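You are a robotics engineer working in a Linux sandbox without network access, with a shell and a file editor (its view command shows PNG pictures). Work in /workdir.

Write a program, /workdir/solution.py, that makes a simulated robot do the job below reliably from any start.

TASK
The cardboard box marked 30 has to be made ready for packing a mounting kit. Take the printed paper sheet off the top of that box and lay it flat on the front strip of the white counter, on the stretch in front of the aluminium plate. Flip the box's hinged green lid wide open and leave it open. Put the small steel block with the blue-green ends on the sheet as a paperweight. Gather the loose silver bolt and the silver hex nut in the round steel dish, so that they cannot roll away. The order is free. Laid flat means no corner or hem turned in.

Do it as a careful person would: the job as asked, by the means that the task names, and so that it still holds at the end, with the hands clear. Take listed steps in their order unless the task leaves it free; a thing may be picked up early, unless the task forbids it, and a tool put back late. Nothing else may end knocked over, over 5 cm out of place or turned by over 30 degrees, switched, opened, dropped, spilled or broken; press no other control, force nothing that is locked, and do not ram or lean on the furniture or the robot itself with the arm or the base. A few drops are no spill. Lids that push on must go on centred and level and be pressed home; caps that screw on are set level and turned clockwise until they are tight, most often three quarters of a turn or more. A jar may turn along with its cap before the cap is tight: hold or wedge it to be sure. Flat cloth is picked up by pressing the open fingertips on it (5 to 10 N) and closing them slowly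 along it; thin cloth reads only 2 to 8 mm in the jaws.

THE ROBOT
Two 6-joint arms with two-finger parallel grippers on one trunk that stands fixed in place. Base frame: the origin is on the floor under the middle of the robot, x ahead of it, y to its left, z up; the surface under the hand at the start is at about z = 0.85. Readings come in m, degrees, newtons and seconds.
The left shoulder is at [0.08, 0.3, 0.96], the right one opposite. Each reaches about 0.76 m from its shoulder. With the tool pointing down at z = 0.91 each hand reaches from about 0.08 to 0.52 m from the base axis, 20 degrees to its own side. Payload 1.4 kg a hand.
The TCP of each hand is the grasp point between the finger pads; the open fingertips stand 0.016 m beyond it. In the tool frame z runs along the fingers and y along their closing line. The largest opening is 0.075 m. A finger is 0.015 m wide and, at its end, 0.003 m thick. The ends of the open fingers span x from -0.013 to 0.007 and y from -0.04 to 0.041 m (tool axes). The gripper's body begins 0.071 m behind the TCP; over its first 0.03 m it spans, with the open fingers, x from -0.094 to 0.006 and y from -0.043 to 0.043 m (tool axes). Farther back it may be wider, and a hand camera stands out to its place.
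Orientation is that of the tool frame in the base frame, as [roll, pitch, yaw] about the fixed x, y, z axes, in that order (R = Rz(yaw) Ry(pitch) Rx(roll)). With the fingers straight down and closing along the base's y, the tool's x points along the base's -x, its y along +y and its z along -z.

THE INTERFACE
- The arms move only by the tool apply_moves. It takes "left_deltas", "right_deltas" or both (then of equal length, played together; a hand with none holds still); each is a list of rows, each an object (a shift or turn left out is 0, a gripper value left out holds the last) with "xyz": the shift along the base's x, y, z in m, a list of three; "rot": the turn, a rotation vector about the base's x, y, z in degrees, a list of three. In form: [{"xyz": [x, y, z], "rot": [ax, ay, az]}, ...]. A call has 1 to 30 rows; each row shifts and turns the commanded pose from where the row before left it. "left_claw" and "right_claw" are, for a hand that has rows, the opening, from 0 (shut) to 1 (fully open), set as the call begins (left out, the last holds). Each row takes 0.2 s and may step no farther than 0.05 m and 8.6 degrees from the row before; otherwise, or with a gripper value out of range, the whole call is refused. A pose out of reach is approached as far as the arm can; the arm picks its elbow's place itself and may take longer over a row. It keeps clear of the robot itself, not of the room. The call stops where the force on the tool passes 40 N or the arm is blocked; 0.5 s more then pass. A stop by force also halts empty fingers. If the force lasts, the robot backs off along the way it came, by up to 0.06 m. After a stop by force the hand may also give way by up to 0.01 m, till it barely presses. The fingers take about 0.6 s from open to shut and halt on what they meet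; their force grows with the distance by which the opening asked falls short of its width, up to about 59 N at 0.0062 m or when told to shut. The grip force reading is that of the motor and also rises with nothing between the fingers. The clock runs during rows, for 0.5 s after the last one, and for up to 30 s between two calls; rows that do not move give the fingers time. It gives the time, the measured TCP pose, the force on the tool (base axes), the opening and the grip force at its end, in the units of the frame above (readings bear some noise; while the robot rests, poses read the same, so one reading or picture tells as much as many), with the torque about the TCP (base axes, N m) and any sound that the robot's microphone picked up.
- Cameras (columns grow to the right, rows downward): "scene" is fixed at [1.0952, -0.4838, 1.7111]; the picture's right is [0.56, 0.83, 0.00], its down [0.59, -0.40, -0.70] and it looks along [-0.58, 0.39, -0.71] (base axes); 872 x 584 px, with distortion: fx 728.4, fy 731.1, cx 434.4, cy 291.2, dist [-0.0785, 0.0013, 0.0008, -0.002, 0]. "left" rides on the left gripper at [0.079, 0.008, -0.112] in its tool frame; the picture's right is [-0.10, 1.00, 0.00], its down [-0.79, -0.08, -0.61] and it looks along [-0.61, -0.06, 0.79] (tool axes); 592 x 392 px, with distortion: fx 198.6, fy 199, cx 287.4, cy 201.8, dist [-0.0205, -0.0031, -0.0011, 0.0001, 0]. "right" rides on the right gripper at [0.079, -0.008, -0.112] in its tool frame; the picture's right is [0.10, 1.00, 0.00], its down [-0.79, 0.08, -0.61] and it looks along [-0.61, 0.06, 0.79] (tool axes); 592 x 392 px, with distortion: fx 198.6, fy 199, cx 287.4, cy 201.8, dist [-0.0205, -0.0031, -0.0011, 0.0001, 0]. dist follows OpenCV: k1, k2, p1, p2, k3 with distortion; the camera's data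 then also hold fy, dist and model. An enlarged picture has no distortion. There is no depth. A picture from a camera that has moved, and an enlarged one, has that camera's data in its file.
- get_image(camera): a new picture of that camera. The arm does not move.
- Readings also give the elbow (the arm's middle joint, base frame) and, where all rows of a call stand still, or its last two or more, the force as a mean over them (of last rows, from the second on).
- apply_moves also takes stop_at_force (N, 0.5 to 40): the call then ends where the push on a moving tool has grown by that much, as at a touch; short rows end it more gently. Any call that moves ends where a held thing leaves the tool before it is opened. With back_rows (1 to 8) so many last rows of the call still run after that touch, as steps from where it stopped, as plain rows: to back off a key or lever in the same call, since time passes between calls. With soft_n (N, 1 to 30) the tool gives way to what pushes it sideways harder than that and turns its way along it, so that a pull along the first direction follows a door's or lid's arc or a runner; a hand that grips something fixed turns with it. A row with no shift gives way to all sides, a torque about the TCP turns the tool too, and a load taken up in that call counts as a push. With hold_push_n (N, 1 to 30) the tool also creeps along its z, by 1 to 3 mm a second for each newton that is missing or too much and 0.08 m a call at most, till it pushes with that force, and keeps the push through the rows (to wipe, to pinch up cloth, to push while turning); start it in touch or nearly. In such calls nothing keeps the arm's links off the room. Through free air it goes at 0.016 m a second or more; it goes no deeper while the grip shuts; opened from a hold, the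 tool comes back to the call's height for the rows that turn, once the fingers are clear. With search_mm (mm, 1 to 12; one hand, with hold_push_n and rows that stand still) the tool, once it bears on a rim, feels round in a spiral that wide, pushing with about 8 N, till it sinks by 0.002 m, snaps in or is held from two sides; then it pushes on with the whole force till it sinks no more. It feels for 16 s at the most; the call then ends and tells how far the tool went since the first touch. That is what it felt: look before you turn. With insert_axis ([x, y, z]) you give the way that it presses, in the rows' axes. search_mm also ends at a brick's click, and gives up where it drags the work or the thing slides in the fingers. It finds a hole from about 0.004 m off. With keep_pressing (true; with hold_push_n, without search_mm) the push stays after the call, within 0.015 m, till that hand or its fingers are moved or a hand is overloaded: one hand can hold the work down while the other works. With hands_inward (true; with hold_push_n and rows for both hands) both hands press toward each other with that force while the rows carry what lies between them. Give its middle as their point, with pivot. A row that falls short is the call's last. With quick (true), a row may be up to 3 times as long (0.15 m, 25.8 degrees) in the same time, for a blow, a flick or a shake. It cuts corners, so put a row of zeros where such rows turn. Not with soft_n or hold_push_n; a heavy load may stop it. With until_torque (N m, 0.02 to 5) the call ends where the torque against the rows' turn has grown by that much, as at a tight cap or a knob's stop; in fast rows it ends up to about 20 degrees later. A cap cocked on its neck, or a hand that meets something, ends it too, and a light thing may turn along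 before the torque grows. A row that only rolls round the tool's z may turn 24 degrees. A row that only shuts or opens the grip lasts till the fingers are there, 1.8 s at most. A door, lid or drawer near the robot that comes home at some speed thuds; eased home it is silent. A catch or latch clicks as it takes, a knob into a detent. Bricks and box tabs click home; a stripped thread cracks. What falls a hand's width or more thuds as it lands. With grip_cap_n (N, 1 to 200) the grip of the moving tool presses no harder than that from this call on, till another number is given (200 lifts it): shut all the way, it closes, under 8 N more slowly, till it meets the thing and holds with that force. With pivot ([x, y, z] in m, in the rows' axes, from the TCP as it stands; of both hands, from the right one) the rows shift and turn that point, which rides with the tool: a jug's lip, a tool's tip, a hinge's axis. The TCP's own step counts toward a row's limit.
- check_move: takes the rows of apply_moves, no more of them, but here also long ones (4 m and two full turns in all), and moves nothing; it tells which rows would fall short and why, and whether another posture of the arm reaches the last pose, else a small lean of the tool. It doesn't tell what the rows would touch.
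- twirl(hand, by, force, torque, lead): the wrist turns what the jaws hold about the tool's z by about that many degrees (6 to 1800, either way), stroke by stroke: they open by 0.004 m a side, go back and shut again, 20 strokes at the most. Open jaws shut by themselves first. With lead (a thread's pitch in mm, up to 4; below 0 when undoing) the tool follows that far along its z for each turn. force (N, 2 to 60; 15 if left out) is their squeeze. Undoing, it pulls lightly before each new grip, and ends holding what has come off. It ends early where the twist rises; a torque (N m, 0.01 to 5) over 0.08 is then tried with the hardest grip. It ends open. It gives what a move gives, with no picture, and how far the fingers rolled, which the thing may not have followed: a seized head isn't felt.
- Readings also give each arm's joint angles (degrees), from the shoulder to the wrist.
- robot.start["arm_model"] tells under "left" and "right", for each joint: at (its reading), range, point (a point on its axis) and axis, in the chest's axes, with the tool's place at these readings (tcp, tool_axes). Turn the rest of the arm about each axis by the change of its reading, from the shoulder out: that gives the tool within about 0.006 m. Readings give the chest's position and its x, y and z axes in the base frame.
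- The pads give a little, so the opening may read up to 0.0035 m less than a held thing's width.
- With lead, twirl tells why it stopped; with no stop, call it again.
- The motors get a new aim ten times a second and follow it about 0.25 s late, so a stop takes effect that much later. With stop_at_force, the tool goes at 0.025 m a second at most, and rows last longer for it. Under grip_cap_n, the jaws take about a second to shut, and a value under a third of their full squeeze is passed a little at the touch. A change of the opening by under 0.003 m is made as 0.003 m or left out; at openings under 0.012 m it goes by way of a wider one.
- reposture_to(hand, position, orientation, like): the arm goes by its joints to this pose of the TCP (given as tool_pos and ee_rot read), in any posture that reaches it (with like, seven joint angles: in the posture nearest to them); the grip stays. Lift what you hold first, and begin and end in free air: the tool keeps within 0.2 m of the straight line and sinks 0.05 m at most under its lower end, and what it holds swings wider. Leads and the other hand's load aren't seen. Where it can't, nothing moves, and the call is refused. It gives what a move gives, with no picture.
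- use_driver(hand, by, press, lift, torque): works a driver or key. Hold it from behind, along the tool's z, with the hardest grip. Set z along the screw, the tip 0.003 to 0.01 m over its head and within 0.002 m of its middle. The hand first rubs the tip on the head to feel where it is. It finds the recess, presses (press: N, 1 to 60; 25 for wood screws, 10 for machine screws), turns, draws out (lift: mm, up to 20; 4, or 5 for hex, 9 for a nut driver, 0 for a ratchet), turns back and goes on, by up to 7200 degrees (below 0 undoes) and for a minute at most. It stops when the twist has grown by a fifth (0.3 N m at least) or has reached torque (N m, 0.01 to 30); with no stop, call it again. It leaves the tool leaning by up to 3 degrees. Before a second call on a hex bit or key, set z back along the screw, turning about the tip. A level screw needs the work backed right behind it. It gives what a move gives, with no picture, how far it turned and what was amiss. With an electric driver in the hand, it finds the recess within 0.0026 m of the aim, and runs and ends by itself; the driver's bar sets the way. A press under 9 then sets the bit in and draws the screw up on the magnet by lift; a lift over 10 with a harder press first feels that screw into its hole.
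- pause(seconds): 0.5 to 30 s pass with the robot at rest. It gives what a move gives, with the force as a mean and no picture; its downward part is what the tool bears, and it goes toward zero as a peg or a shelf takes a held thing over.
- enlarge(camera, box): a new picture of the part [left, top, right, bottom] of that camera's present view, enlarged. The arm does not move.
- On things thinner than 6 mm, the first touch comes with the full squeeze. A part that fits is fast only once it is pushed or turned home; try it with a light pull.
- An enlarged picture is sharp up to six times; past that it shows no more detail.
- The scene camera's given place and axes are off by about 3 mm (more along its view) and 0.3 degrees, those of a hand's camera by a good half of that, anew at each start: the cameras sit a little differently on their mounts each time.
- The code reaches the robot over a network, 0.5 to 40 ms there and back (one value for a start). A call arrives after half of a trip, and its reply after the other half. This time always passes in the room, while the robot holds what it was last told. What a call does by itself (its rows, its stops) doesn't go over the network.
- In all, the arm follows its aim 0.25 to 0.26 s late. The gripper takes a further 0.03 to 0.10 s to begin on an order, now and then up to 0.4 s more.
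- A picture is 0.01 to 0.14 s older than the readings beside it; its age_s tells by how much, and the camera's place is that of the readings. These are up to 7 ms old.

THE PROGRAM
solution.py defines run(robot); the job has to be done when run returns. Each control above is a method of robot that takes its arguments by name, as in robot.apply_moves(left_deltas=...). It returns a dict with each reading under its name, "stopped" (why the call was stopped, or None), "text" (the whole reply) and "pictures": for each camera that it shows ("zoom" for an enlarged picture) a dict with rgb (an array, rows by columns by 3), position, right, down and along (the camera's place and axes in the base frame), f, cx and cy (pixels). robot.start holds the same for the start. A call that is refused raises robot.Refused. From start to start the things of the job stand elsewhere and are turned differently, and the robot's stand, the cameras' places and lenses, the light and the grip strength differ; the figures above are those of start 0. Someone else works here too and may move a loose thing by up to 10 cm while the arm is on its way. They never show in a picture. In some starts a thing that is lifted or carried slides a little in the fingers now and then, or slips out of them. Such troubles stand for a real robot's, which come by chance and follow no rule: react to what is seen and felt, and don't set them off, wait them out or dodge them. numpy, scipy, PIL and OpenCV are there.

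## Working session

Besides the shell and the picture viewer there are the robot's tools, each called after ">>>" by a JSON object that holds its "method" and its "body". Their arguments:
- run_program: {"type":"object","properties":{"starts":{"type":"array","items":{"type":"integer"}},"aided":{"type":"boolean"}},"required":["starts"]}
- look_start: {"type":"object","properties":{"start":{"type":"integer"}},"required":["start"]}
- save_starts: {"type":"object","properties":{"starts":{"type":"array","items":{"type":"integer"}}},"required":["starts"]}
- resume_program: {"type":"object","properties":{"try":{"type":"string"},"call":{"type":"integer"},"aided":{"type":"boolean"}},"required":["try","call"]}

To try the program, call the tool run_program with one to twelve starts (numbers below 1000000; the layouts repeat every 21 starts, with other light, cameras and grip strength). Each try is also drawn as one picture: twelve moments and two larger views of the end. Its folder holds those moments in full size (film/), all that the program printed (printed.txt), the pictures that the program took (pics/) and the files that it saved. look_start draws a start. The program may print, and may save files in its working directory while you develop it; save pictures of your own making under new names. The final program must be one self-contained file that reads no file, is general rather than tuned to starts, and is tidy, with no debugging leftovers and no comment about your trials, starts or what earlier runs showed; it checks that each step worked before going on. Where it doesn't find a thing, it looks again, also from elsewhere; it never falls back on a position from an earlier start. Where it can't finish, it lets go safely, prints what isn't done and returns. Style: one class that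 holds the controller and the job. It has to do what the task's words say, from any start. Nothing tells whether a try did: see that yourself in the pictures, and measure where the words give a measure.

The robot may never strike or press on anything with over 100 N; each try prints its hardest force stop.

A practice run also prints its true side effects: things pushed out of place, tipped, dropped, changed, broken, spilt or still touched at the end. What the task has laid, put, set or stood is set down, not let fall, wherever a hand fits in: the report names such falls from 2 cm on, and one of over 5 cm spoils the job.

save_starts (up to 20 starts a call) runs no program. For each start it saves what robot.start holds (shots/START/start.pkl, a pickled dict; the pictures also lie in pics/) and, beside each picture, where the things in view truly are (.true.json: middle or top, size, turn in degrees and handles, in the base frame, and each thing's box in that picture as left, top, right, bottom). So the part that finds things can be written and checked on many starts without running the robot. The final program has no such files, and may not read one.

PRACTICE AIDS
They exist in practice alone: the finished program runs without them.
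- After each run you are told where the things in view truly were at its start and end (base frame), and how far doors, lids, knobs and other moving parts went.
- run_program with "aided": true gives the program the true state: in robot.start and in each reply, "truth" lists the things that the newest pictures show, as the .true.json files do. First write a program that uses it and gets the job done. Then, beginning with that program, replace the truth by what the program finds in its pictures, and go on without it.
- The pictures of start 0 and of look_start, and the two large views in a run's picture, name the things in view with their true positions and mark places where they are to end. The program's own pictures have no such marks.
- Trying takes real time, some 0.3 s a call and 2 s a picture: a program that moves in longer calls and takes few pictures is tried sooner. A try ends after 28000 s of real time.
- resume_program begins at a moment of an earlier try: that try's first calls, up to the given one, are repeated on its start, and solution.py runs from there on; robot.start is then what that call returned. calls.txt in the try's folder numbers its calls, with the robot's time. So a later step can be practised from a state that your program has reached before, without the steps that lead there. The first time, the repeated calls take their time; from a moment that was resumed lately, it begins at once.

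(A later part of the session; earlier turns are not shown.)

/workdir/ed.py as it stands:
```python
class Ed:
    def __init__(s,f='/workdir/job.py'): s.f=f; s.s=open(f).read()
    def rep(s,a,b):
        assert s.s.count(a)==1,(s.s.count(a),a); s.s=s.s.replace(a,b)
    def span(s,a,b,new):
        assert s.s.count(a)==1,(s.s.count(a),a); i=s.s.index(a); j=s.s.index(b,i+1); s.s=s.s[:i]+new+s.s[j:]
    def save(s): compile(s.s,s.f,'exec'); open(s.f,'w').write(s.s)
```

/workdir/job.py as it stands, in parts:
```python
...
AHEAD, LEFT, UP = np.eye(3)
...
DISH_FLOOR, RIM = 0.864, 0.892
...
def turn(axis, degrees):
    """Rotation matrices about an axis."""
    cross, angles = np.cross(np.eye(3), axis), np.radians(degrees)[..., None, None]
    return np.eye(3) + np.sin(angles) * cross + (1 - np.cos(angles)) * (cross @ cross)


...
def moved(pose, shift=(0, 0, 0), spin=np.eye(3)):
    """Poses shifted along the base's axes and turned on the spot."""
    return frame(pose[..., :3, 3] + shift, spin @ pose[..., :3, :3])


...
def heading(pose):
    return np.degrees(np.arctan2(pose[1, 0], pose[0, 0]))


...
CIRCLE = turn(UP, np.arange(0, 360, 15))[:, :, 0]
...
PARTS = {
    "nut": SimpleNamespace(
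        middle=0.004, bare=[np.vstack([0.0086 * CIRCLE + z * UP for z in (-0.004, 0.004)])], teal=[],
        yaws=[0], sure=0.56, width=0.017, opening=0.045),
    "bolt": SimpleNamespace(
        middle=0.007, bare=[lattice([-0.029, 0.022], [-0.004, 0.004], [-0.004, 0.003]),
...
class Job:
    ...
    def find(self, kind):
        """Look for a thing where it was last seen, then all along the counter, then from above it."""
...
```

```bash
cd /workdir && sed -n 800,1200p job.py; cat solution.py; cat devjob.py
```

```text
                continue
            rise = (RIM - self.things["dish"][2, 3]) * UP
            self.correct(hand, rise)
            self.things["dish"] = moved(self.things["dish"], rise)
            shift = (self.things["dish"] - before)[:3, 3] * [1, 1, 0]
            if np.linalg.norm(shift) < 0.02 and self.set_down(hand, moved(drop, shift)):
                break
        else:
            raise RuntimeError(f"the {kind} does not go into the dish")
        if not self.sight(hand, kind, self.things[kind][:3, 3], 0.04):
            del self.things[kind]
            self.lost.add(kind)

    # --- sheet

    def box_hand(self):
        return "left" if self.things["box"][1, 3] > 0 else "right"

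    def at_box(self, hand, place, pitch, anchor=TIP, yaw=10):
        """The pose, with one finger above the other, that puts a point of the tool at a place of the box's frame."""
        return self.things["box"] @ frame(np.array(place), attitude(-yaw * SIDE[hand], pitch, 90 * SIDE[hand]), anchor)

    def jut(self, sheets):
        """How far sheets at these poses stick out of the stretch in front of the plate, ahead or behind and to a side."""
        corners = inside(self.bench, spread(sheets, SHEET_CORNERS))[..., :2]
        return np.maximum(STRETCH[0] - corners, corners - STRETCH[1]).max(-2)

    def on_sheet(self, kind, margin=0.0):
        limits = [SHEET_DEPTH / 2 - margin, SHEET_WIDTH / 2 - margin, 0.02]
        return kind in self.things and np.all(np.abs(inside(self.things["sheet"], self.things[kind][:3, 3])) < limits)

    def sheet_laid(self):
        sheet = self.find("sheet")
        return sheet[2, 3] < COUNTER + 0.01 and np.all(self.jut(sheet) < [0.004, 0.045])

    def sheet_places(self, yaws, skip=()):
        """Poses for the sheet on the counter, and a cost for each: low where it is free and well in front of the plate."""
        x, y, yaw = lattice(np.arange(-0.3, -0.175, 0.01), np.arange(-0.15, 0.051, 0.01), yaws).T
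        sheets = self.bench @ frame(np.column_stack([x, y, 0 * x + COUNTER - BOX_TOP]), turn(UP, yaw))
        covered = spread(sheets, lattice(np.linspace(-0.06, 0.12, 16), np.linspace(-0.088, 0.088, 16), [0]))
        crowded = self.relief(covered, ["box", *skip]).max(1)
        return sheets, (20000 * crowded + np.maximum(0, self.jut(sheets) + [0.018, 0.012]) @ [4000, 1000]
                        + 150 * np.hypot(x + 0.22, y + 0.025))

    def plan_layout(self, hand):
        """The cost, the tool's pose and the sheet's pose for laying the sheet down, held as it now lies on the box."""
        skew = heading(self.things["sheet"]) - heading(self.things["box"])
        sheets, costs = self.sheet_places(skew + np.arange(-14, 15, 7))
        plans = []
        for index in np.argsort(costs)[:150]:
            spin = heading(sheets[index]) - heading(self.things["sheet"])
            for pitch, height, bend in ((63, 0.022, 0), (55, 0.026, 4), (47, 0.032, 8)):
                axes = turn(UP, spin) @ self.at_box(hand, [0, 0, 0], pitch)[:3, :3]
                tips = outside(sheets[index], [BITE - SHEET_DEPTH / 2, 0, height])
                plans.append((costs[index] + bend + 0.15 * abs(spin), frame(tips, axes, TIP), sheets[index]))
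        costs, poses, sheets = map(np.array, zip(*plans))
        costs += self.rate(hand, [poses, moved(poses, -0.04 * AHEAD)], 0.02)
        return costs.min(), poses[costs.argmin()], sheets[costs.argmin()]

    def overhang(self, hand):
        """Look at the sheet on the box and return how far its edge juts out in front."""
        view = self.look(hand, self.things["sheet"][:3, 3], 0.1)
        score, sheet = spot_print(view, SHEET_PRINT, self.things["sheet"][:3, 3], 0.04)
        if score < 0.45:
            raise RuntimeError("the sheet is not where it was")
        self.things["sheet"] = sheet
        return -BOX_DEPTH / 2 - inside(self.things["box"], outside(sheet, [-SHEET_DEPTH / 2, 0, 0]))[0]

    def press(self, hand, depth, back):
        """Lower the hand on to what is under it, and lean on that a little; back is the way toward the robot."""
        self.touch(hand, depth, 0.15 * back)
        self.nudge(hand, max(0, 0.018 - (self.pose(hand) - self.aim[hand])[2, 3]) * (0.5 * back - UP), 0.004)

    def ease_off(self, hand, height):
        """Take the pressure off without sliding, and rise."""
        self.nudge(hand, (self.pose(hand) - self.aim[hand])[:3, 3] + 0.005 * UP, 0.008)
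        self.nudge(hand, height * UP)

    def stroke(self, hand, length, pitch):
        """With the lower finger before the box's front, press the upper finger's pad on the sheet and draw it back."""
        box, opening = self.things["box"], 0.057 / np.sin(np.radians(pitch))
        pad, back = TIP + opening / 2 * SIDE[hand] * LEFT, -box[:3, 0]
        lane, deepest = inside(box, self.things["sheet"][:3, 3])[1], opening * np.cos(np.radians(pitch)) - 0.007

        def above(depth, height):
            return self.at_box(hand, [depth - BOX_DEPTH / 2, lane, height], pitch, pad)

        def reach():
            return inside(box, outside(self.pose(hand), pad))[0] + BOX_DEPTH / 2

        self.follow(hand, [above(-0.025, 0.05), above(-0.025, 0.02)], opening=opening)
        self.track(hand, [above(0.012, 0.018), above(deepest, 0.012)])
        self.press(hand, 0.03, back)
        end = max(reach() - length, 0.008)
        for _ in range(8):
            if reach() > end + 0.003:
                self.nudge(hand, 0.005 * back, 0.003)
        self.ease_off(hand, 0.022)
        self.follow(hand, [above(-0.03, 0.03), above(-0.03, 0.06)])

    def slide_sheet(self, hand):
        """Stroke the sheet forward on the box until its edge can be gripped; the flatter, the more strokes it takes."""
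        lookout = self.at_box(hand, [-0.1, 0, 0.05], 42)
        self.travel(hand, lookout, FULL)
        self.align(hand, ["box", "sheet"])
        for pitch in (57, 57, 59, 61, 63, 65, 65):
            missing = OVERHANG - self.overhang(hand)
            if missing < 0.007:
                return
            self.stroke(hand, missing, pitch)
            self.follow(hand, [lookout])
        raise RuntimeError("the sheet does not slide")

    def shift_sheet(self):
        """Drag a sheet that lies on the counter to its place, with both fingertips pressed on it."""
        sheet = self.things["sheet"]
        skew = wrap(heading(sheet) - heading(self.bench), 180)
        twist = np.clip(-skew, -25, 25)
        places, costs = self.sheet_places([skew + twist], ["block"] if self.on_sheet("block") else [])
        shift = (places[np.argmin(costs + [200 * apart(place, sheet) for place in places])] - sheet)[:3, 3] * [1, 1, 0]
        x, y, pitch, yaw = lattice((0, -0.035, 0.035), (0, -0.04, 0.04), range(12, 56, 6), (0, -15, 15)).T
        spots, plans = outside(sheet, np.column_stack([x, y, 0 * x])), []
        for hand in HANDS:
            starts = frame(spots, attitude(self.bearing(hand, spots) + yaw, pitch), TIP)
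            costs = self.rate(hand, [moved(starts, 0.05 * UP), starts, moved(starts, shift, turn(UP, twist))], 0.06)
            costs += 300 * np.hypot(x, y) + 0.3 * pitch + 0.2 * np.abs(yaw)
            plans.append((costs.min(), hand, starts[costs.argmin()]))
        cost, hand, start = min(plans, key=lambda plan: plan[0])
        if cost == np.inf:
            raise RuntimeError("the sheet lies out of reach")
        self.travel(hand, moved(start, 0.05 * UP), 0.06)
        self.follow(hand, [moved(start, 0.02 * UP)])
        self.press(hand, 0.05, turn(UP, heading(start))[:, 0])
        end = self.pose(hand)[:3, 3] + shift
        for spin in turn(UP, twist * np.array([0.7, 0.3, 0])):
            self.follow(hand, [moved(self.aim[hand], (end - self.pose(hand)[:3, 3]) * [0.9, 0.9, 0], spin)], 0.005)
        self.ease_off(hand, 0.04)

    def grip_sheet(self, hand):
        """Take the jutting edge of the sheet between the fingers and draw the sheet off the box."""
        def by_edge(depth, height, pitch=78):
            edge = inside(self.things["box"], outside(self.things["sheet"], [-SHEET_DEPTH / 2, 0, 0]))
            return self.at_box(hand, [edge[0] + depth, edge[1], height], pitch)

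        self.follow(hand, [by_edge(-0.035, 0.04, 50), by_edge(-0.03, 0.005)])
        self.grip(hand, 0.04)
        before = self.things["box"]
        self.align(hand)
        self.things["sheet"] = self.things["box"] @ np.linalg.inv(before) @ self.things["sheet"]
        # Gripped below the lid's level, the sheet would take a crease.
        self.track(hand, [by_edge(*stage) for stage in ((-0.018, 0), (-0.008, 0), (0.006, 0.002), (BITE, 0.004))], 0.008)
        self.held[hand] = "sheet"
        self.grip(hand, 0)
        self.check_hold(hand)
        return [by_edge(0.01, 0.014), by_edge(-0.05, 0.008), by_edge(-0.09, -0.012, 68)]

    def clear_stretch(self):
        """Move the block aside if it leaves the sheet no good place."""
        with suppress(RuntimeError):
            self.find("block")
        self.withdraw()
        if self.sheet_places([0])[1].min() > self.sheet_places([0], ["block"])[1].min() + 30 and not self.on_sheet("block"):
            self.relocate("block", self.free_places("block", *outside(self.bench, [[-0.24, -0.25, 0], [-0.24, 0.2, 0]])[:, :2]))

    def lay_sheet(self):
        self.clear_stretch()
        if self.things["sheet"][2, 3] < COUNTER + 0.01:
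            return self.shift_sheet()
        if apart(self.things["sheet"], self.things["box"]) > 0.055:
            self.find("box")
        hand, seen = self.box_hand(), self.things["box"]
        self.slide_sheet(hand)
        way_out = self.grip_sheet(hand)
        _, layout, self.things["sheet"] = self.plan_layout(hand)
        self.follow(hand, way_out, 0.01)
        self.track(hand, moved(layout, (self.things["box"] - seen)[:3, 3] + np.outer([0.016, 0.008, 0], UP + AHEAD)))
        self.check_hold(hand)
        del self.held[hand]
        loose = self.aim[hand] @ frame(0.011 * SIDE[hand] * LEFT)
        self.follow(hand, [loose] * 3, opening=0.022)
        steep = moved(loose, -0.01 * AHEAD, turn(loose[:3, 0] * SIDE[hand], 25))
        self.follow(hand, [steep, moved(steep, -0.035 * AHEAD)], 0.01)

    # --- lid

    def by_hinge(self, hand, angle, radius, pitch, lane=0.0):
        """The pose that puts the fingertips at an angle and a radius about the lid's hinge."""
        place = outside(hinged(np.eye(4), angle), [-radius, lane, 0])
        return self.at_box(hand, place, pitch, yaw=11 + angle / 18)

    def see_lid(self, hand):
        """Look down at the box from in front of it and note how far its lid stands open."""
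        self.follow(hand, [self.by_hinge(hand, 17, 0.16, 58)])
        self.align(hand)
        self.lid = lid_angle(self.look(hand, outside(self.things["box"], [0.02, 0, 0.03]), 0.2), self.things["box"])

    def catch_lid(self, hand):
        """Slide the fingertips up the box's front till they take the lid's edge along, and leave it ajar."""
        self.follow(hand, [self.by_hinge(hand, 1, 0.15, 80)])
        self.align(hand)
        self.track(hand, [self.by_hinge(hand, self.lid - 5, radius, 80) for radius in (0.137, 0.127, 0.118, 0.112)], 0.005)
        push, self.catches = min(0.006 + 0.002 * self.catches, 0.01), self.catches + 1
        self.follow(hand, [moved(self.by_hinge(hand, angle, BOX_DEPTH, 80), (push + 0.0001 * angle) * self.things["box"][:3, 0])
                           for angle in np.linspace(self.lid - 6, 44, 14)], 0.003)
        self.follow(hand, [self.by_hinge(hand, 44, 0.14, 80), self.by_hinge(hand, 27, 0.165, 70)], 0.01)

    def sweep_lid(self, hand):
        """Reach in under the lid's flap, push the lid over to its stop, and come back above the box."""
        entry = min(self.lid - 10, 30) / 2
        self.track(hand, [self.by_hinge(hand, *stage, 85, 0.035) for stage in (
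            (0.7 * entry, 0.15), (0.7 * entry, 0.135), (0.85 * entry, 0.115), (1.1 * entry, 0.085))])
        with suppress(RuntimeError):
            self.follow(hand, [self.by_hinge(hand, *stage, 0.035) for stage in (
                (25, 0.08, 85), (45, 0.075, 85), (70, 0.07, 85), (90, 0.058, 85), (105, 0.048, 82),
                (122, 0.039, 78), (138, 0.033, 74))], 0.008)
            self.track(hand, [self.by_hinge(hand, *stage, 0.035) for stage in ((147, 0.031, 71), (154, 0.03, 68))])
        self.follow(hand, [self.by_hinge(hand, 80, 0.045, 70, 0.035), self.by_hinge(hand, 30, 0.11, 62, 0.02)])

    def open_lid(self):
        if "sheet" not in self.things or self.things["sheet"][2, 3] > BOX_TOP - 0.01:
            raise RuntimeError("the sheet may still be on the lid")
        if self.lid < 5:
            self.sight("scene", "box", self.things["box"][:3, 3], 0.11)
        hand = self.box_hand()
        self.travel(hand, self.by_hinge(hand, 20, 0.18, 55), 0)
        self.see_lid(hand)
        if self.lid < AJAR:
            self.catch_lid(hand)
            self.see_lid(hand)
        if self.lid < AJAR:
            raise RuntimeError("the fingertips did not catch the lid")
        if self.lid < WIDE_OPEN:
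            self.sweep_lid(hand)
            self.see_lid(hand)

    # --- block

    def sheet_weighted(self):
        self.find("sheet")
        self.find("block")
        return self.on_sheet("block", 0.03)

    def weight_sheet(self):
        if self.things["sheet"][2, 3] > COUNTER + 0.01:
            raise RuntimeError("the sheet is not on the counter")
        self.relocate("block", np.array([[*self.things["sheet"][:2, 3], COUNTER + 0.005, 0]]))

    # --- the whole job

    def achieve(self, done, act, tries):
        """Act, so many times at the most, until a fresh look shows that a step is done; tell whether it is."""
        for attempt in range(tries + 1):
            try:
                self.let_go()
                self.withdraw()
                if self.bench is None:
                    self.bench = self.things["sheet"] = self.find("box")
                if done():
                    return True
                if attempt < tries:
                    self.acts += 1
                    act()
            except (RuntimeError, self.robot.Refused) as trouble:
                print(f"Starting a step afresh: {trouble}.")
        return False

    def run(self):
        """Go through the steps, and through them again until nothing more needs doing."""
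        steps = [("the bolt is not in the dish", partial(self.stowed, "bolt"), partial(self.stow, "bolt")),
                 ("the nut is not in the dish", partial(self.stowed, "nut"), partial(self.stow, "nut")),
                 ("the sheet does not lie in front of the plate", self.sheet_laid, self.lay_sheet),
                 ("the lid is not wide open", lambda: self.lid >= WIDE_OPEN, self.open_lid),
                 ("the block is not on the sheet", self.sheet_weighted, self.weight_sheet)]
        for tries in TRIES:
            self.acts = 0
            undone = [complaint for complaint, done, act in steps if not self.achieve(done, act, tries)]
            if not self.acts:
                break
        with suppress(RuntimeError, self.robot.Refused):
            self.let_go()
            self.withdraw()
        print(f"Not done: {'; '.join(undone)}." if undone else "The job is done.")


def run(robot):
    Job(robot).run()
import sys; sys.path.insert(0,'/workdir')
import devjob,job
def run(robot): devjob.main(robot)
import sys,pickle,time,os,traceback,json; sys.path.insert(0,'/workdir')
import job
from job import *
NAMES={'nut':'nut','bolt':'bolt','block':'small sample block','dish':'steel parts dish','sheet':'printed paper sheet','box':'white cardboard box','lid':'white cardboard box lid'}
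def mm(v): return '['+' '.join(f'{x*1000:.0f}' for x in np.ravel(v))+']'
LIMIT=7
class Abort(Exception): pass
class Proxy:
    def __init__(s,r):
        s.r=r; s.Refused=r.Refused; s.T={}; s.n=0; s.pics=[]; s.start=r.start; s.resumed=r.start['clock']>0.3; s.fresh=None
        if s.resumed:
            n=os.getcwd().split('start')[-1]; s.start=pickle.load(open(f'/workdir/tmp/start{n}.pkl','rb'))
            s.fresh=r.pause(seconds=0.5)
        else:
            n=os.getcwd().split('start')[-1]; pickle.dump({k:v for k,v in r.start.items() if k!='truth'},open(f'/workdir/tmp/start{n}.pkl','wb'))
        s.note(r.start)
    def note(s,rep):
        for t in rep.get('truth',[]): s.T[t['name']]=t
    def __getattr__(s,name):
        def f(**k):
            rep=getattr(s.r,name)(**k); s.n+=1; s.note(rep); s.last=rep; return rep
        return f
class Dev(Job):
    only=None
    def __init__(s,robot):
        s.f=open('log.txt','w'); s.views=[]; s.t0=time.time()
        super().__init__(Proxy(robot))
        if s.robot.fresh:
            s.now.update(s.robot.fresh); s.aim={h:s.pose(h) for h in HANDS}
    def log(s,*a,show=False):
        print(f'#{s.robot.n}',*a,file=s.f,flush=True)
        if show: print(f'#{s.robot.n}',*a)
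    def true(s,kind): return s.robot.T.get(NAMES[kind])
    def follow(s,hand,poses,step=0.02,opening=None):
        who=[f.name for f in traceback.extract_stack()[-4:-1] if f.name not in('nudge','wrap','track')][-1]
        try: super().follow(hand,poses,step,opening)
        finally:
            p=s.pose(hand); s.log(' ',who,hand[0],'aim',mm(s.aim[hand][:3,3]),'at',' '.join(f'{x*1000:.1f}' for x in p[:3,3]),'rot',np.round(Rotation.from_matrix(p[:3,:3]@s.aim[hand][:3,:3].T).as_rotvec(degrees=True),1),'op %.1f'%(1000*s.now[hand+'_opening']),'F',np.round(s.now[hand+'_contact_force']).astype(int))
    def look(s,camera,point,radius,screens=()):
        v=super().look(camera,point,radius,screens); pic=s.robot.last['pictures']['zoom']
        s.views.append(dict(n=s.robot.n,camera=camera,who=[f.name for f in traceback.extract_stack()[-5:-1]],jpg=cv2.imencode('.png',pic['rgb'])[1],projection=v.projection,hidden=np.packbits(np.isnan(v.grey)),point=point,radius=radius,
            truth={k:s.true(k) for k in NAMES},things=dict(s.things),pose=s.pose(camera) if camera in HANDS else None))
        return v
    def glimpse(s,camera,kind,centre,radius):
        out=super().glimpse(camera,kind,centre,radius); t=s.true(kind); s.views[-1].update(kind=kind,centre=centre,search=radius)
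        s.log('glimpse',camera,kind,radius,'; '.join(f'{sc:.2f} {mm(p[:3,3])} {heading(p):.0f}' for sc,p in out[:3]),'| true',t and (mm(t['centre']),t.get('yaw')))
        return out
    def align(s,hand,kinds=("box",)):
        old=job.fit; sc=[]
        def f(*a): r=old(*a); sc.insert(0,r[0]); return r
        job.fit=f
        try: super().align(hand,kinds)
        finally:
            job.fit=old; t=s.true('box'); l=s.true('lid')
            s.log('align',hand,'%.2f'%sc[0],'dz',mm(s.error[hand][2,3]),np.round(Rotation.from_matrix(s.error[hand][:3,:3]).as_rotvec(degrees=True),1),'box',mm(s.things['box'][:2,3]),'%.1f'%heading(s.things['box']),'| true',t and (mm(t['centre'][:2]),t['yaw']+90),l and l['now'])
    def overhang(s,hand):
        o=super().overhang(hand); t=s.true('sheet'); s.log('overhang',mm(o),'yaw %.1f'%heading(s.things['sheet']),t and (mm(t['centre']),t.get('lies_open')),s.true('box') and mm(s.true('box')['centre'])); return o
    def plan_grasp(s,kind,goals):
        c,h,g=super().plan_grasp(kind,goals)
        if c<np.inf: s.log('grasp',kind,h,mm(g[:3,3]),'tilt %.0f lean %.0f yaw %.0f cost %.0f'%(np.degrees(np.arccos(-g[2,2])),np.degrees(np.arcsin(g[2,1])),heading(g),c))
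        return c,h,g
    def achieve(s,done,act,tries):
        name=getattr(act,'__name__',None) or act.args[0]
        if s.only and name not in s.only: return True
        ok=super().achieve(done,act,tries); s.log('STEP',name,ok,'t=%.0f real=%.0f'%(s.now['clock'],time.time()-s.t0),show=not ok); return ok
    def finish(s):
        pickle.dump(s.views,open('views.pkl','wb'))
def main(robot,cls=Dev,only=None):
    d=cls(robot); d.only=only
    cnt=[0]
    def pr(*a):
        d.log(*a,show=True); cnt[0]+=a[0].startswith('Starting')
        if cnt[0]>=LIMIT or time.time()-d.t0>1500: raise Abort()
    job.print=pr
    real=job.lid_angle
    def lid(view,box):
        t=d.true('lid'); 
        try: a=real(view,box)
        except NotImplementedError: a=t['now']
        d.log('lid',a,'true',t and (t['now'],mm(t['pivot']))); return a
    job.lid_angle=lid
    try: d.run()
    except Abort: print('dev abort')
    finally: d.finish()
```

```bash
cd /workdir && cat t_plan.py && cat sm.py
```

```text
import pickle,json,time,sys,glob
from types import SimpleNamespace
import job; from job import *
from devjob import NAMES,mm
def make(n):
    st=pickle.load(open(f'shots/{n}/start.pkl','rb')); j=Job(SimpleNamespace(start=st))
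    T={}
    for f in glob.glob(f'shots/{n}/pics/*.true.json')+glob.glob(f'shots/{n}/*.true.json'):
        d=json.load(open(f)); 
        for t in (d if isinstance(d,list) else d.get('things',[])): T[t['name']]=t
    for k,z in (('nut',COUNTER),('bolt',COUNTER),('block',COUNTER),('dish',RIM),('sheet',BOX_TOP)):
        if NAMES[k] in T: t=T[NAMES[k]]; j.things[k]=frame([*t['centre'][:2],z],turn(UP,t.get('yaw',0) if k!='sheet' else 0))
    j.things['box']=j.bench=j.things['sheet']
    return j
if __name__=='__main__':
  for n in (0,3,4,5,6,7,8,9,10,11,12,14,15,16,18,19):
    j=make(n); out=f'{n} box{mm(j.bench[:2,3])} dish{mm(j.things["dish"][:2,3])}'; t0=time.time()
    for k in ('bolt','nut'):
        if k not in j.things: out+=' no '+k; continue
        offsets = np.vstack([[0, 0, 0], 0.016 * CIRCLE[::3], *[0.027 * CIRCLE[::3]] * (k == "nut")])
        goals=np.column_stack([[*j.things["dish"][:2, 3], DISH_FLOOR] + offsets, 600 * np.linalg.norm(offsets, axis=1)])
        try:
            cc,h,g=j.plan_grasp(k,goals); c,d=j.plan_drops(h,k,g[None],goals)
            out+=f' | {k}{mm(g[:2,3])} {h[0]} tilt{np.degrees(np.arccos(-g[2,2])):.0f} lean{np.degrees(np.arcsin(g[2,1])):.0f} room{1000*j.room(g,PARTS[k].opening,[k]):.0f} c{cc:.0f} off{1000*apart(d[0],j.things["dish"]):.0f}'
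            j.things[k]=frame([*(outside(d[0],PINCH)+.012*turn(UP,heading(d[0]))[:,1])[:2],DISH_FLOOR],turn(UP,heading(d[0])))
        except RuntimeError as e: out+=f' | {e}'
    h=j.box_hand(); j.things['sheet']=moved(j.things['sheet'],spin=turn(UP,10)); c,l,sh=j.plan_layout(h); ctr=sh[:3,3]; out+=f' | lay {h[0]} {c:.0f} {mm(ctr[:2]-j.bench[:2,3])} yaw{heading(sh):.0f} p{np.degrees(np.arccos(-l[2,2])):.0f} jut{mm(j.jut(sh))}'
    if 'block' in j.things:
        try:
            cc,h,g=j.plan_grasp('block',np.array([[*ctr[:2],COUNTER+.005,0]])); out+=f' | block{mm(g[:2,3])} {h[0]} tilt{np.degrees(np.arccos(-g[2,2])):.0f}'
        except RuntimeError as e: out+=f' | {e}'
    print(out,f'{time.time()-t0:.1f}s')
import sys,glob,re,os
for d in sorted(glob.glob(f'/workdir/runs/{sys.argv[1]}*')):
    if not os.path.exists(d+'/log.txt'): continue
    L=open(d+'/log.txt').read().splitlines(); o=[os.path.basename(d)]
    for l in L:
        w=l.split()
        if len(w)<2: continue
        if w[1]=='grasp': o.append(f'{w[0]} {w[2]}:{w[3][0]} t{w[8]}')
        elif w[1]=='glimpse' and w[2]!='scene': o.append(w[5][1:] if w[5]!='|' else '-')
        elif w[1]=='overhang': o.append('oh'+w[2][1:-1]+'/'+w[4].split('.')[0])
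        elif w[1]=='align': o.append('al'+w[3][1:])
        elif w[1]=='lid': o.append(f'lid{w[2]}({w[4][1:-1]})')
        elif w[1]=='Starting': o.append('!!'+w[0]+' '+' '.join(w[5:]))
        elif w[1]=='STEP': o.append(('' if w[3]=='True' else 'FAILED ')+'|')
    print(' '.join(o),L[-1].split()[-1] if 'STEP' in L[-1] else '')
```

```bash
cd /workdir && cp job.py tmp/job_c6.py && cat > tmp/e1.py <<'EOF'
from ed import Ed
e=Ed()
e.rep('''            if score > least:
                self.things[kind] = pose
                return True
''','''            if score > least:
                for part in filter(self.in_dish, PARTS if kind == "dish" else ()):
                    self.things[part] = moved(self.things[part], (pose - self.things[kind])[:3, 3] * [1, 1, 0])
                self.things[kind] = pose
                return True
''')
e.rep('''    def stowed(self, kind):
        """Whether a part has been felt or seen to rest on the dish's floor."""
        self.find("dish")
        if kind not in self.things or self.things[kind][2, 3] < DISH_FLOOR - 0.005:
            self.find(kind)
        return self.things[kind][2, 3] > DISH_FLOOR - 0.005
''','''    def in_dish(self, kind):
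        """Whether a part has been seen to rest on the dish's floor."""
        return kind in self.things and self.things[kind][2, 3] > DISH_FLOOR - 0.005

    def stowed(self, kind):
        self.find("dish")
        if not self.in_dish(kind):
            self.find(kind)
        return self.in_dish(kind)
''')
e.rep("np.outer([-0.012, 0.012], turn(UP, heading(drop))[:, 1])","np.outer([-0.016, 0.016], turn(UP, heading(drop))[:, 1])")
e.rep("*[0.027 * CIRCLE[::3]] * (kind == \"nut\")])","*[0.024 * CIRCLE[::3]] * (kind == \"nut\")])")
e.save()
EOF
PYTHONPATH=. python3 tmp/e1.py && sed -i 's/0.027 \* CIRCLE/0.024 * CIRCLE/; s/+.012\*turn/+.016*turn/' t_plan.py && python3 t_plan.py
```

```text
0 box[645 45] dish[351 -146] | bolt[519 -233] r tilt15 lean0 room68 c17 off3 | nut[505 27] l tilt25 lean0 room66 c47 off29 | lay l 2 [-220 -10] yaw10 p63 jut[-38 -19] | block[428 288] l tilt0 2.2s
3 box[645 45] dish[355 -207] | bolt[519 -194] r tilt10 lean-10 room82 c16 off2 | nut[530 34] r tilt35 lean0 room42 c58 off23 | lay l 1 [-220 -30] yaw10 p63 jut[-38 -39] | block[376 217] l tilt10 1.9s
4 box[695 145] dish[411 -57] | bolt[576 -60] r tilt35 lean0 room42 c35 off7 | nut[434 109] r tilt30 lean0 room54 c62 off22 | lay l 1 [-220 -20] yaw10 p63 jut[-38 -29] | block[555 420] l tilt30 2.2s
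5 box[695 195] dish[409 -150] | bolt[545 -59] r tilt30 lean0 room54 c39 off6 | nut[413 97] r tilt25 lean0 room66 c50 off22 | lay l 1 [-220 -30] yaw10 p63 jut[-38 -39] | block[385 465] l tilt5 2.6s
6 box[645 45] dish[337 -105] | bolt[511 -278] r tilt10 lean0 room81 c11 off2 | nut[535 -147] r tilt20 lean0 room35 c41 off26 | lay l 16 [-200 10] yaw-4 p63 jut[-26 -4] | block[467 219] l tilt0 1.9s
7 box[645 45] dish[352 -192] | bolt[504 -150] r tilt15 lean0 room46 c15 off3 | nut[527 -83] r tilt20 lean0 room47 c47 off26 | lay l 1 [-220 -30] yaw10 p63 jut[-38 -39] | block[402 396] l tilt0 2.2s
8 box[695 -105] dish[420 -460] | bolt[579 -436] r tilt35 lean0 room42 c37 off7 | nut[493 -177] r tilt5 lean0 room87 c25 off25 | lay r 1 [-220 -30] yaw10 p63 jut[-38 -39] | block[513 135] l tilt40 1.9s
9 box[695 -105] dish[463 -477] | bolt[471 -293] r tilt10 lean0 room86 c13 off2 | nut[511 -232] r tilt10 lean0 room86 c24 off14 | lay r 1 [-220 -30] yaw10 p63 jut[-38 -39] | block[369 196] l tilt40 1.8s
10 box[695 145] dish[407 -50] | bolt[584 -54] r tilt31 lean30 room39 c50 off6 | nut[493 127] l tilt20 lean0 room77 c41 off24 | lay l 2 [-220 -10] yaw10 p63 jut[-38 -19] | block[526 505] l tilt25 2.0s
11 box[695 145] dish[445 -226] | bolt[500 -63] r tilt10 lean10 room34 c17 off2 | nut[428 31] r tilt20 lean0 room77 c36 off12 | lay l 1 [-220 -30] yaw10 p63 jut[-38 -39] | block[479 453] l tilt10 2.8s
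12 box[695 95] dish[419 -280] | bolt[441 -115] r tilt5 lean0 room65 c6 off1 | nut[500 58] r tilt35 lean0 room42 c64 off23 | lay l 1 [-220 -30] yaw10 p63 jut[-38 -39] | block[567 363] l tilt25 2.3s
14 box[645 45] dish[467 -303] | bolt[481 -163] r tilt5 lean0 room59 c8 off1 | nut[448 -91] r tilt5 lean0 room87 c23 off25 | lay l 1 [-220 -30] yaw10 p63 jut[-38 -39] | block[490 172] l tilt0 2.4s
15 box[645 45] dish[383 -310] | bolt[421 -118] r tilt0 lean0 room87 c0 off0 | nut[489 7] r tilt25 lean0 room66 c49 off25 | lay l 1 [-220 -30] yaw10 p63 jut[-38 -39] | block[502 347] l tilt0 2.6s
16 box[695 95] dish[458 -279] | bolt[567 -20] r tilt30 lean30 room65 c50 off10 | nut[458 53] r tilt25 lean0 room66 c72 off19 | lay l 1 [-220 -30] yaw10 p63 jut[-38 -39] | block[402 207] l tilt15 2.5s
18 box[695 95] dish[425 -202] | bolt[571 -225] r tilt25 lean0 room66 c25 off5 | nut[506 -37] r tilt25 lean0 room63 c49 off23 | lay l 1 [-220 -30] yaw10 p63 jut[-38 -39] | block[401 213] l tilt15 2.1s
19 box[645 45] dish[453 -151] | bolt[491 -274] r tilt5 lean0 room75 c7 off1 | nut[447 -33] r tilt10 lean0 room55 c31 off14 | lay l 1 [-220 -20] yaw10 p63 jut[-38 -29] | block[419 254] l tilt0 2.5s
```

```bash
cd /workdir && cp job.py solution.py
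```

```text
(no output)
```

>>> {"method": "run_program", "body": {"starts": [36,20]}}

```text
start 36: the program ran to its end; ended at 291 s after 228 calls; force stops 0; side effects: none; picture: runs/036_start36/film.png
truly, at the start (base frame, m): printed paper sheet middle [0.645, 0.045, 0.918], its own corners [[0.591, 0.128, 0.918], [0.592, -0.037, 0.92], [0.699, -0.037, 0.918], [0.698, 0.128, 0.919]], 100% lying open; counter front strip top [0.405, 0.07, 0.85], turned -90.0 degrees; white cardboard box lid middle [0.641, 0.045, 0.916], turned to -0.0 degrees (shut 0.0, open 165.0); small sample block middle [0.502, 0.347, 0.859], turned 76.0 degrees; bolt middle [0.421, -0.118, 0.859], turned -152.0 degrees; parts dish top [0.383, -0.31, 0.864], turned -10.0 degrees; nut middle [0.493, 0.009, 0.854], turned 148.0 degrees; steel parts dish middle [0.383, -0.31, 0.871], turned -10.0 degrees; grey laptop network plug middle [0.595, -0.527, 0.862], turned 1.0 degrees; suction tool middle [0.67, -0.192, 1.026], turned 87.0 degrees; dark laptop ctrl key middle [0.668, 0.31, 0.868], slid to -0.0 (shut 0.0, open 0.002); dark laptop alt key middle [0.668, 0.327, 0.868], slid to -0.0 (shut 0.0, open 0.002); dark laptop left key middle [0.669, 0.292, 0.868], slid to -0.0 (shut 0.0, open 0.002); dark laptop up key middle [0.67, 0.274, 0.868], slid to -0.0 (shut 0.0, open 0.002); dark laptop down key middle [0.67, 0.256, 0.868], slid to -0.0 (shut 0.0, open 0.002); dark laptop right key middle [0.671, 0.238, 0.868], slid to -0.0 (shut 0.0, open 0.002)
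truly, at the end (base frame, m): printed paper sheet middle [0.433, 0.008, 0.85], its own corners [[0.375, 0.088, 0.85], [0.384, -0.077, 0.852], [0.491, -0.071, 0.85], [0.482, 0.093, 0.851]], 100% lying open; counter front strip top [0.405, 0.07, 0.85], turned -90.0 degrees; white cardboard box lid middle [0.767, 0.047, 0.935], turned to 165.0 degrees (shut 0.0, open 165.0); small sample block middle [0.438, -0.003, 0.86], turned -6.0 degrees; bolt middle [0.38, -0.292, 0.873], turned 178.0 degrees; parts dish top [0.383, -0.31, 0.864], turned -10.0 degrees; nut middle [0.389, -0.333, 0.868], turned 107.0 degrees; steel parts dish middle [0.383, -0.31, 0.871], turned -10.0 degrees; grey laptop network plug middle [0.595, -0.527, 0.862], turned 1.0 degrees; demo flyer middle [0.385, -0.73, 0.85], its own corners [[0.3, -0.827, 0.85], [0.448, -0.842, 0.85], [0.47, -0.633, 0.85], [0.322, -0.618, 0.85]], 100% lying open; dark laptop space key middle [0.665, 0.388, 0.868], slid to -0.0 (shut 0.0, open 0.002); dark laptop alt key middle [0.668, 0.327, 0.868], slid to -0.0 (shut 0.0, open 0.002); suction tool middle [0.67, -0.192, 1.026], turned 87.0 degrees; grey laptop ctrl key middle [0.622, -0.562, 0.873], slid to -0.0 (shut 0.0, open 0.002); dark laptop alt key middle [0.663, 0.448, 0.868], slid to -0.0 (shut 0.0, open 0.002); dark laptop ctrl key middle [0.668, 0.31, 0.868], slid to -0.0 (shut 0.0, open 0.002)
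truly, parts that move: white cardboard box lid turns from 0 (shut) to 165 (open) degrees: -0 at the start, -0 to 165 on the way, 165 at the end; dark laptop ctrl key slides from 0 (shut) to 2 (open) mm: -0 at the start, -0 to -0 on the way, -0 at the end; dark laptop alt key slides from 0 (shut) to 2 (open) mm: -0 at the start, -0 to -0 on the way, -0 at the end; dark laptop left key slides from 0 (shut) to 2 (open) mm: -0 at the start, -0 to -0 on the way, -0 at the end; dark laptop up key slides from 0 (shut) to 2 (open) mm: -0 at the start, -0 to -0 on the way, -0 at the end; dark laptop down key slides from 0 (shut) to 2 (open) mm: -0 at the start, -0 to -0 on the way, -0 at the end; dark laptop right key slides from 0 (shut) to 2 (open) mm: -0 at the start, -0 to -0 on the way, -0 at the end; grey laptop ctrl key slides from 0 (shut) to 2 (open) mm: -0 at the start, -0 to -0 on the way, -0 at the end
The job is done.

start 20: the simulator could not run this start; take another
```

View /workdir/runs/036_start36/film.png

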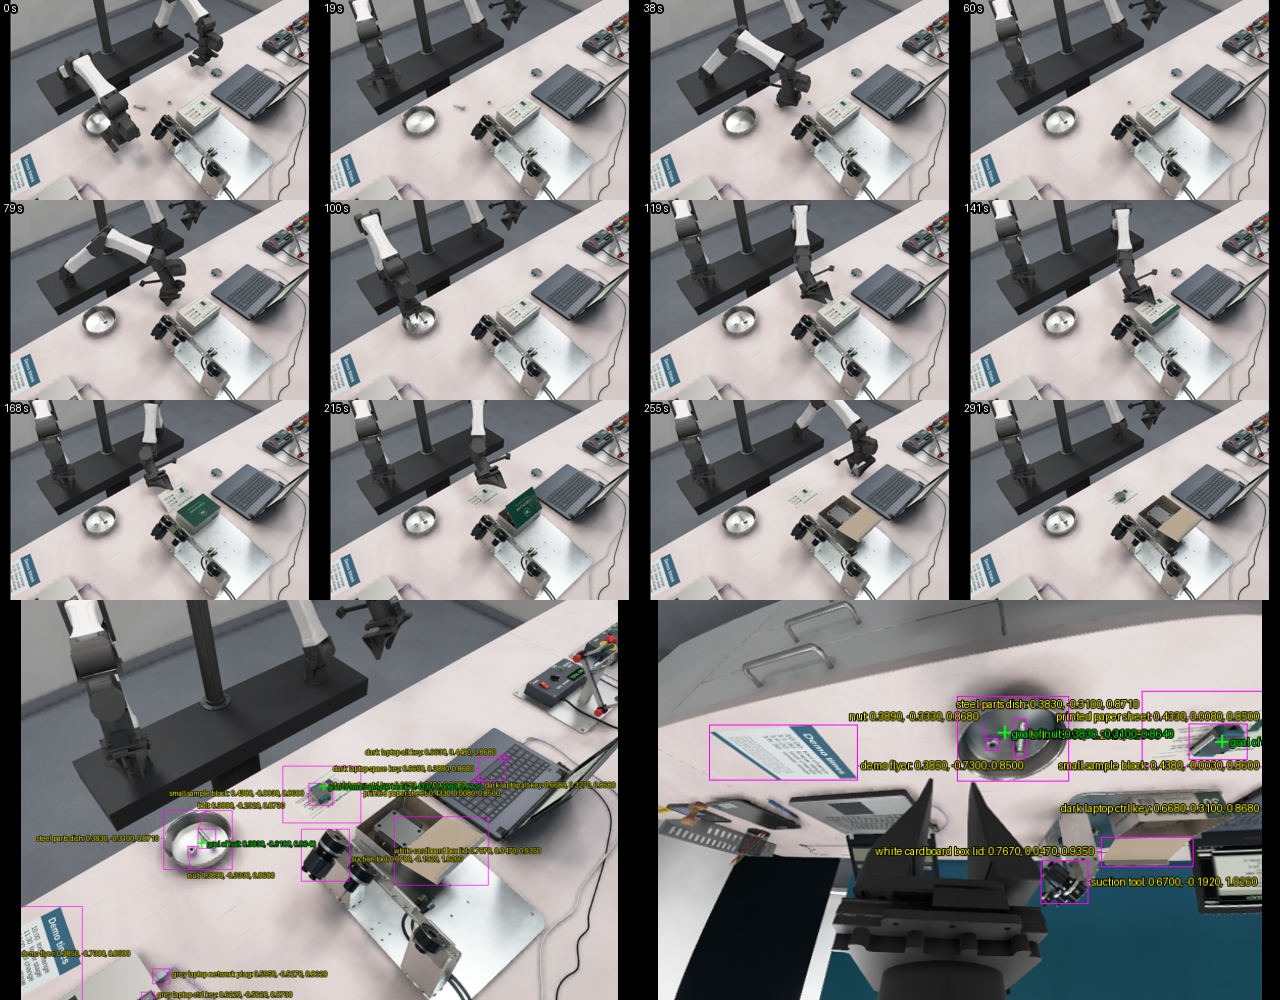

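```bash
cd /workdir && ls runs/036_start36 runs/036_start36/film
```

```text
runs/036_start36:
calls.txt
film
film.png
pics
printed.txt
solution.py

runs/036_start36/film:
00_0s.png
01_19s.png
02_38s.png
03_60s.png
04_79s.png
05_100s.png
06_119s.png
07_141s.png
08_168s.png
09_215s.png
10_255s.png
11_291s.png
```

>>> {"method": "run_program", "body": {"starts": [22,23,34,38,41]}}

```text
start 22: the simulator could not run this start; take another

start 23: the simulator could not run this start; take another

start 34: the simulator could not run this start; take another

start 38: the program ran to its end; ended at 293 s after 225 calls; force stops 0; side effects: none; picture: runs/037_start38/film.png
truly, at the start (base frame, m): printed paper sheet middle [0.645, -0.055, 0.918], its own corners [[0.591, 0.028, 0.918], [0.592, -0.137, 0.92], [0.699, -0.137, 0.918], [0.698, 0.028, 0.919]], 100% lying open; counter front strip top [0.405, -0.03, 0.85], turned -90.0 degrees; white cardboard box lid middle [0.641, -0.055, 0.916], turned to -0.0 degrees (shut 0.0, open 165.0); small sample block middle [0.36, 0.199, 0.859], turned 131.0 degrees; bolt middle [0.504, -0.305, 0.859], turned -2.0 degrees; parts dish top [0.362, -0.295, 0.864], turned 90.0 degrees; nut middle [0.536, -0.142, 0.854], turned -118.0 degrees; steel parts dish middle [0.362, -0.295, 0.871], turned 90.0 degrees; suction tool middle [0.67, -0.292, 1.026], turned 87.0 degrees; dark laptop space key middle [0.665, 0.288, 0.868], slid to -0.0 (shut 0.0, open 0.002); dark laptop alt key middle [0.663, 0.348, 0.868], slid to -0.0 (shut 0.0, open 0.002); dark laptop menu key middle [0.662, 0.366, 0.868], slid to -0.0 (shut 0.0, open 0.002); dark laptop fn key middle [0.662, 0.384, 0.868],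 slid to -0.0 (shut 0.0, open 0.002); dark laptop alt key middle [0.668, 0.227, 0.868], slid to -0.0 (shut 0.0, open 0.002); dark laptop ctrl key middle [0.661, 0.404, 0.868], slid to -0.0 (shut 0.0, open 0.002); white cardboard box middle [0.646, -0.055, 0.886], turned -90.0 degrees
truly, at the end (base frame, m): printed paper sheet middle [0.424, -0.09, 0.85], its own corners [[0.372, -0.007, 0.85], [0.368, -0.171, 0.852], [0.475, -0.174, 0.85], [0.479, -0.009, 0.852]], 100% lying open; counter front strip top [0.405, -0.03, 0.85], turned -90.0 degrees; white cardboard box lid middle [0.765, -0.056, 0.934], turned to 165.0 degrees (shut 0.0, open 165.0); small sample block middle [0.41, -0.107, 0.86], turned 125.0 degrees; bolt middle [0.355, -0.313, 0.873], turned 0.0 degrees; parts dish top [0.362, -0.295, 0.864], turned 90.0 degrees; nut middle [0.361, -0.275, 0.868], turned -118.0 degrees; steel parts dish middle [0.362, -0.295, 0.871], turned 90.0 degrees; suction tool middle [0.67, -0.292, 1.026], turned 87.0 degrees; dark laptop fn key middle [0.662, 0.384, 0.868], slid to -0.0 (shut 0.0, open 0.002); dark laptop menu key middle [0.662, 0.366, 0.868], slid to -0.0 (shut 0.0, open 0.002); dark laptop ctrl key middle [0.661, 0.404, 0.868], slid to -0.0 (shut 0.0, open 0.002); dark laptop alt key middle [0.663, 0.348, 0.868], slid to -0.0 (shut 0.0, open 0.002); dark laptop network plug middle [0.655, 0.444, 0.86], turned 2.0 degrees; dark laptop space key middle [0.665, 0.288, 0.868], slid to -0.0 (shut 0.0, open 0.002); dark laptop Z key middle [0.681, 0.367, 0.868], slid to -0.0 (shut 0.0, open 0.002)
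truly, parts that move: white cardboard box lid turns from 0 (shut) to 165 (open) degrees: -0 at the start, -0 to 165 on the way, 165 at the end; dark laptop space key slides from 0 (shut) to 2 (open) mm: -0 at the start, -0 to -0 on the way, -0 at the end; dark laptop alt key slides from 0 (shut) to 2 (open) mm: -0 at the start, -0 to -0 on the way, -0 at the end; dark laptop menu key slides from 0 (shut) to 2 (open) mm: -0 at the start, -0 to -0 on the way, -0 at the end; dark laptop fn key slides from 0 (shut) to 2 (open) mm: -0 at the start, -0 to -0 on the way, -0 at the end; dark laptop ctrl key slides from 0 (shut) to 2 (open) mm: -0 at the start, -0 to -0 on the way, -0 at the end; grey laptop ctrl key slides from 0 (shut) to 2 (open) mm: -0 at the start, -0 to -0 on the way, -0 at the end; dark laptop Z key slides from 0 (shut) to 2 (open) mm: -0 at the start, -0 to -0 on the way, -0 at the end
The job is done.

start 41: the simulator could not run this start; take another
```

>>> {"method": "run_program", "body": {"starts": [43,44,55,62,64,65,76,83]}}

```text
start 43: the simulator could not run this start; take another

start 44: the simulator could not run this start; take another

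start 55: the simulator could not run this start; take another

start 62: the simulator could not run this start; take another

start 64: the simulator could not run this start; take another

start 65: the simulator could not run this start; take another

start 76: the simulator could not run this start; take another

start 83: the simulator could not run this start; take another
```

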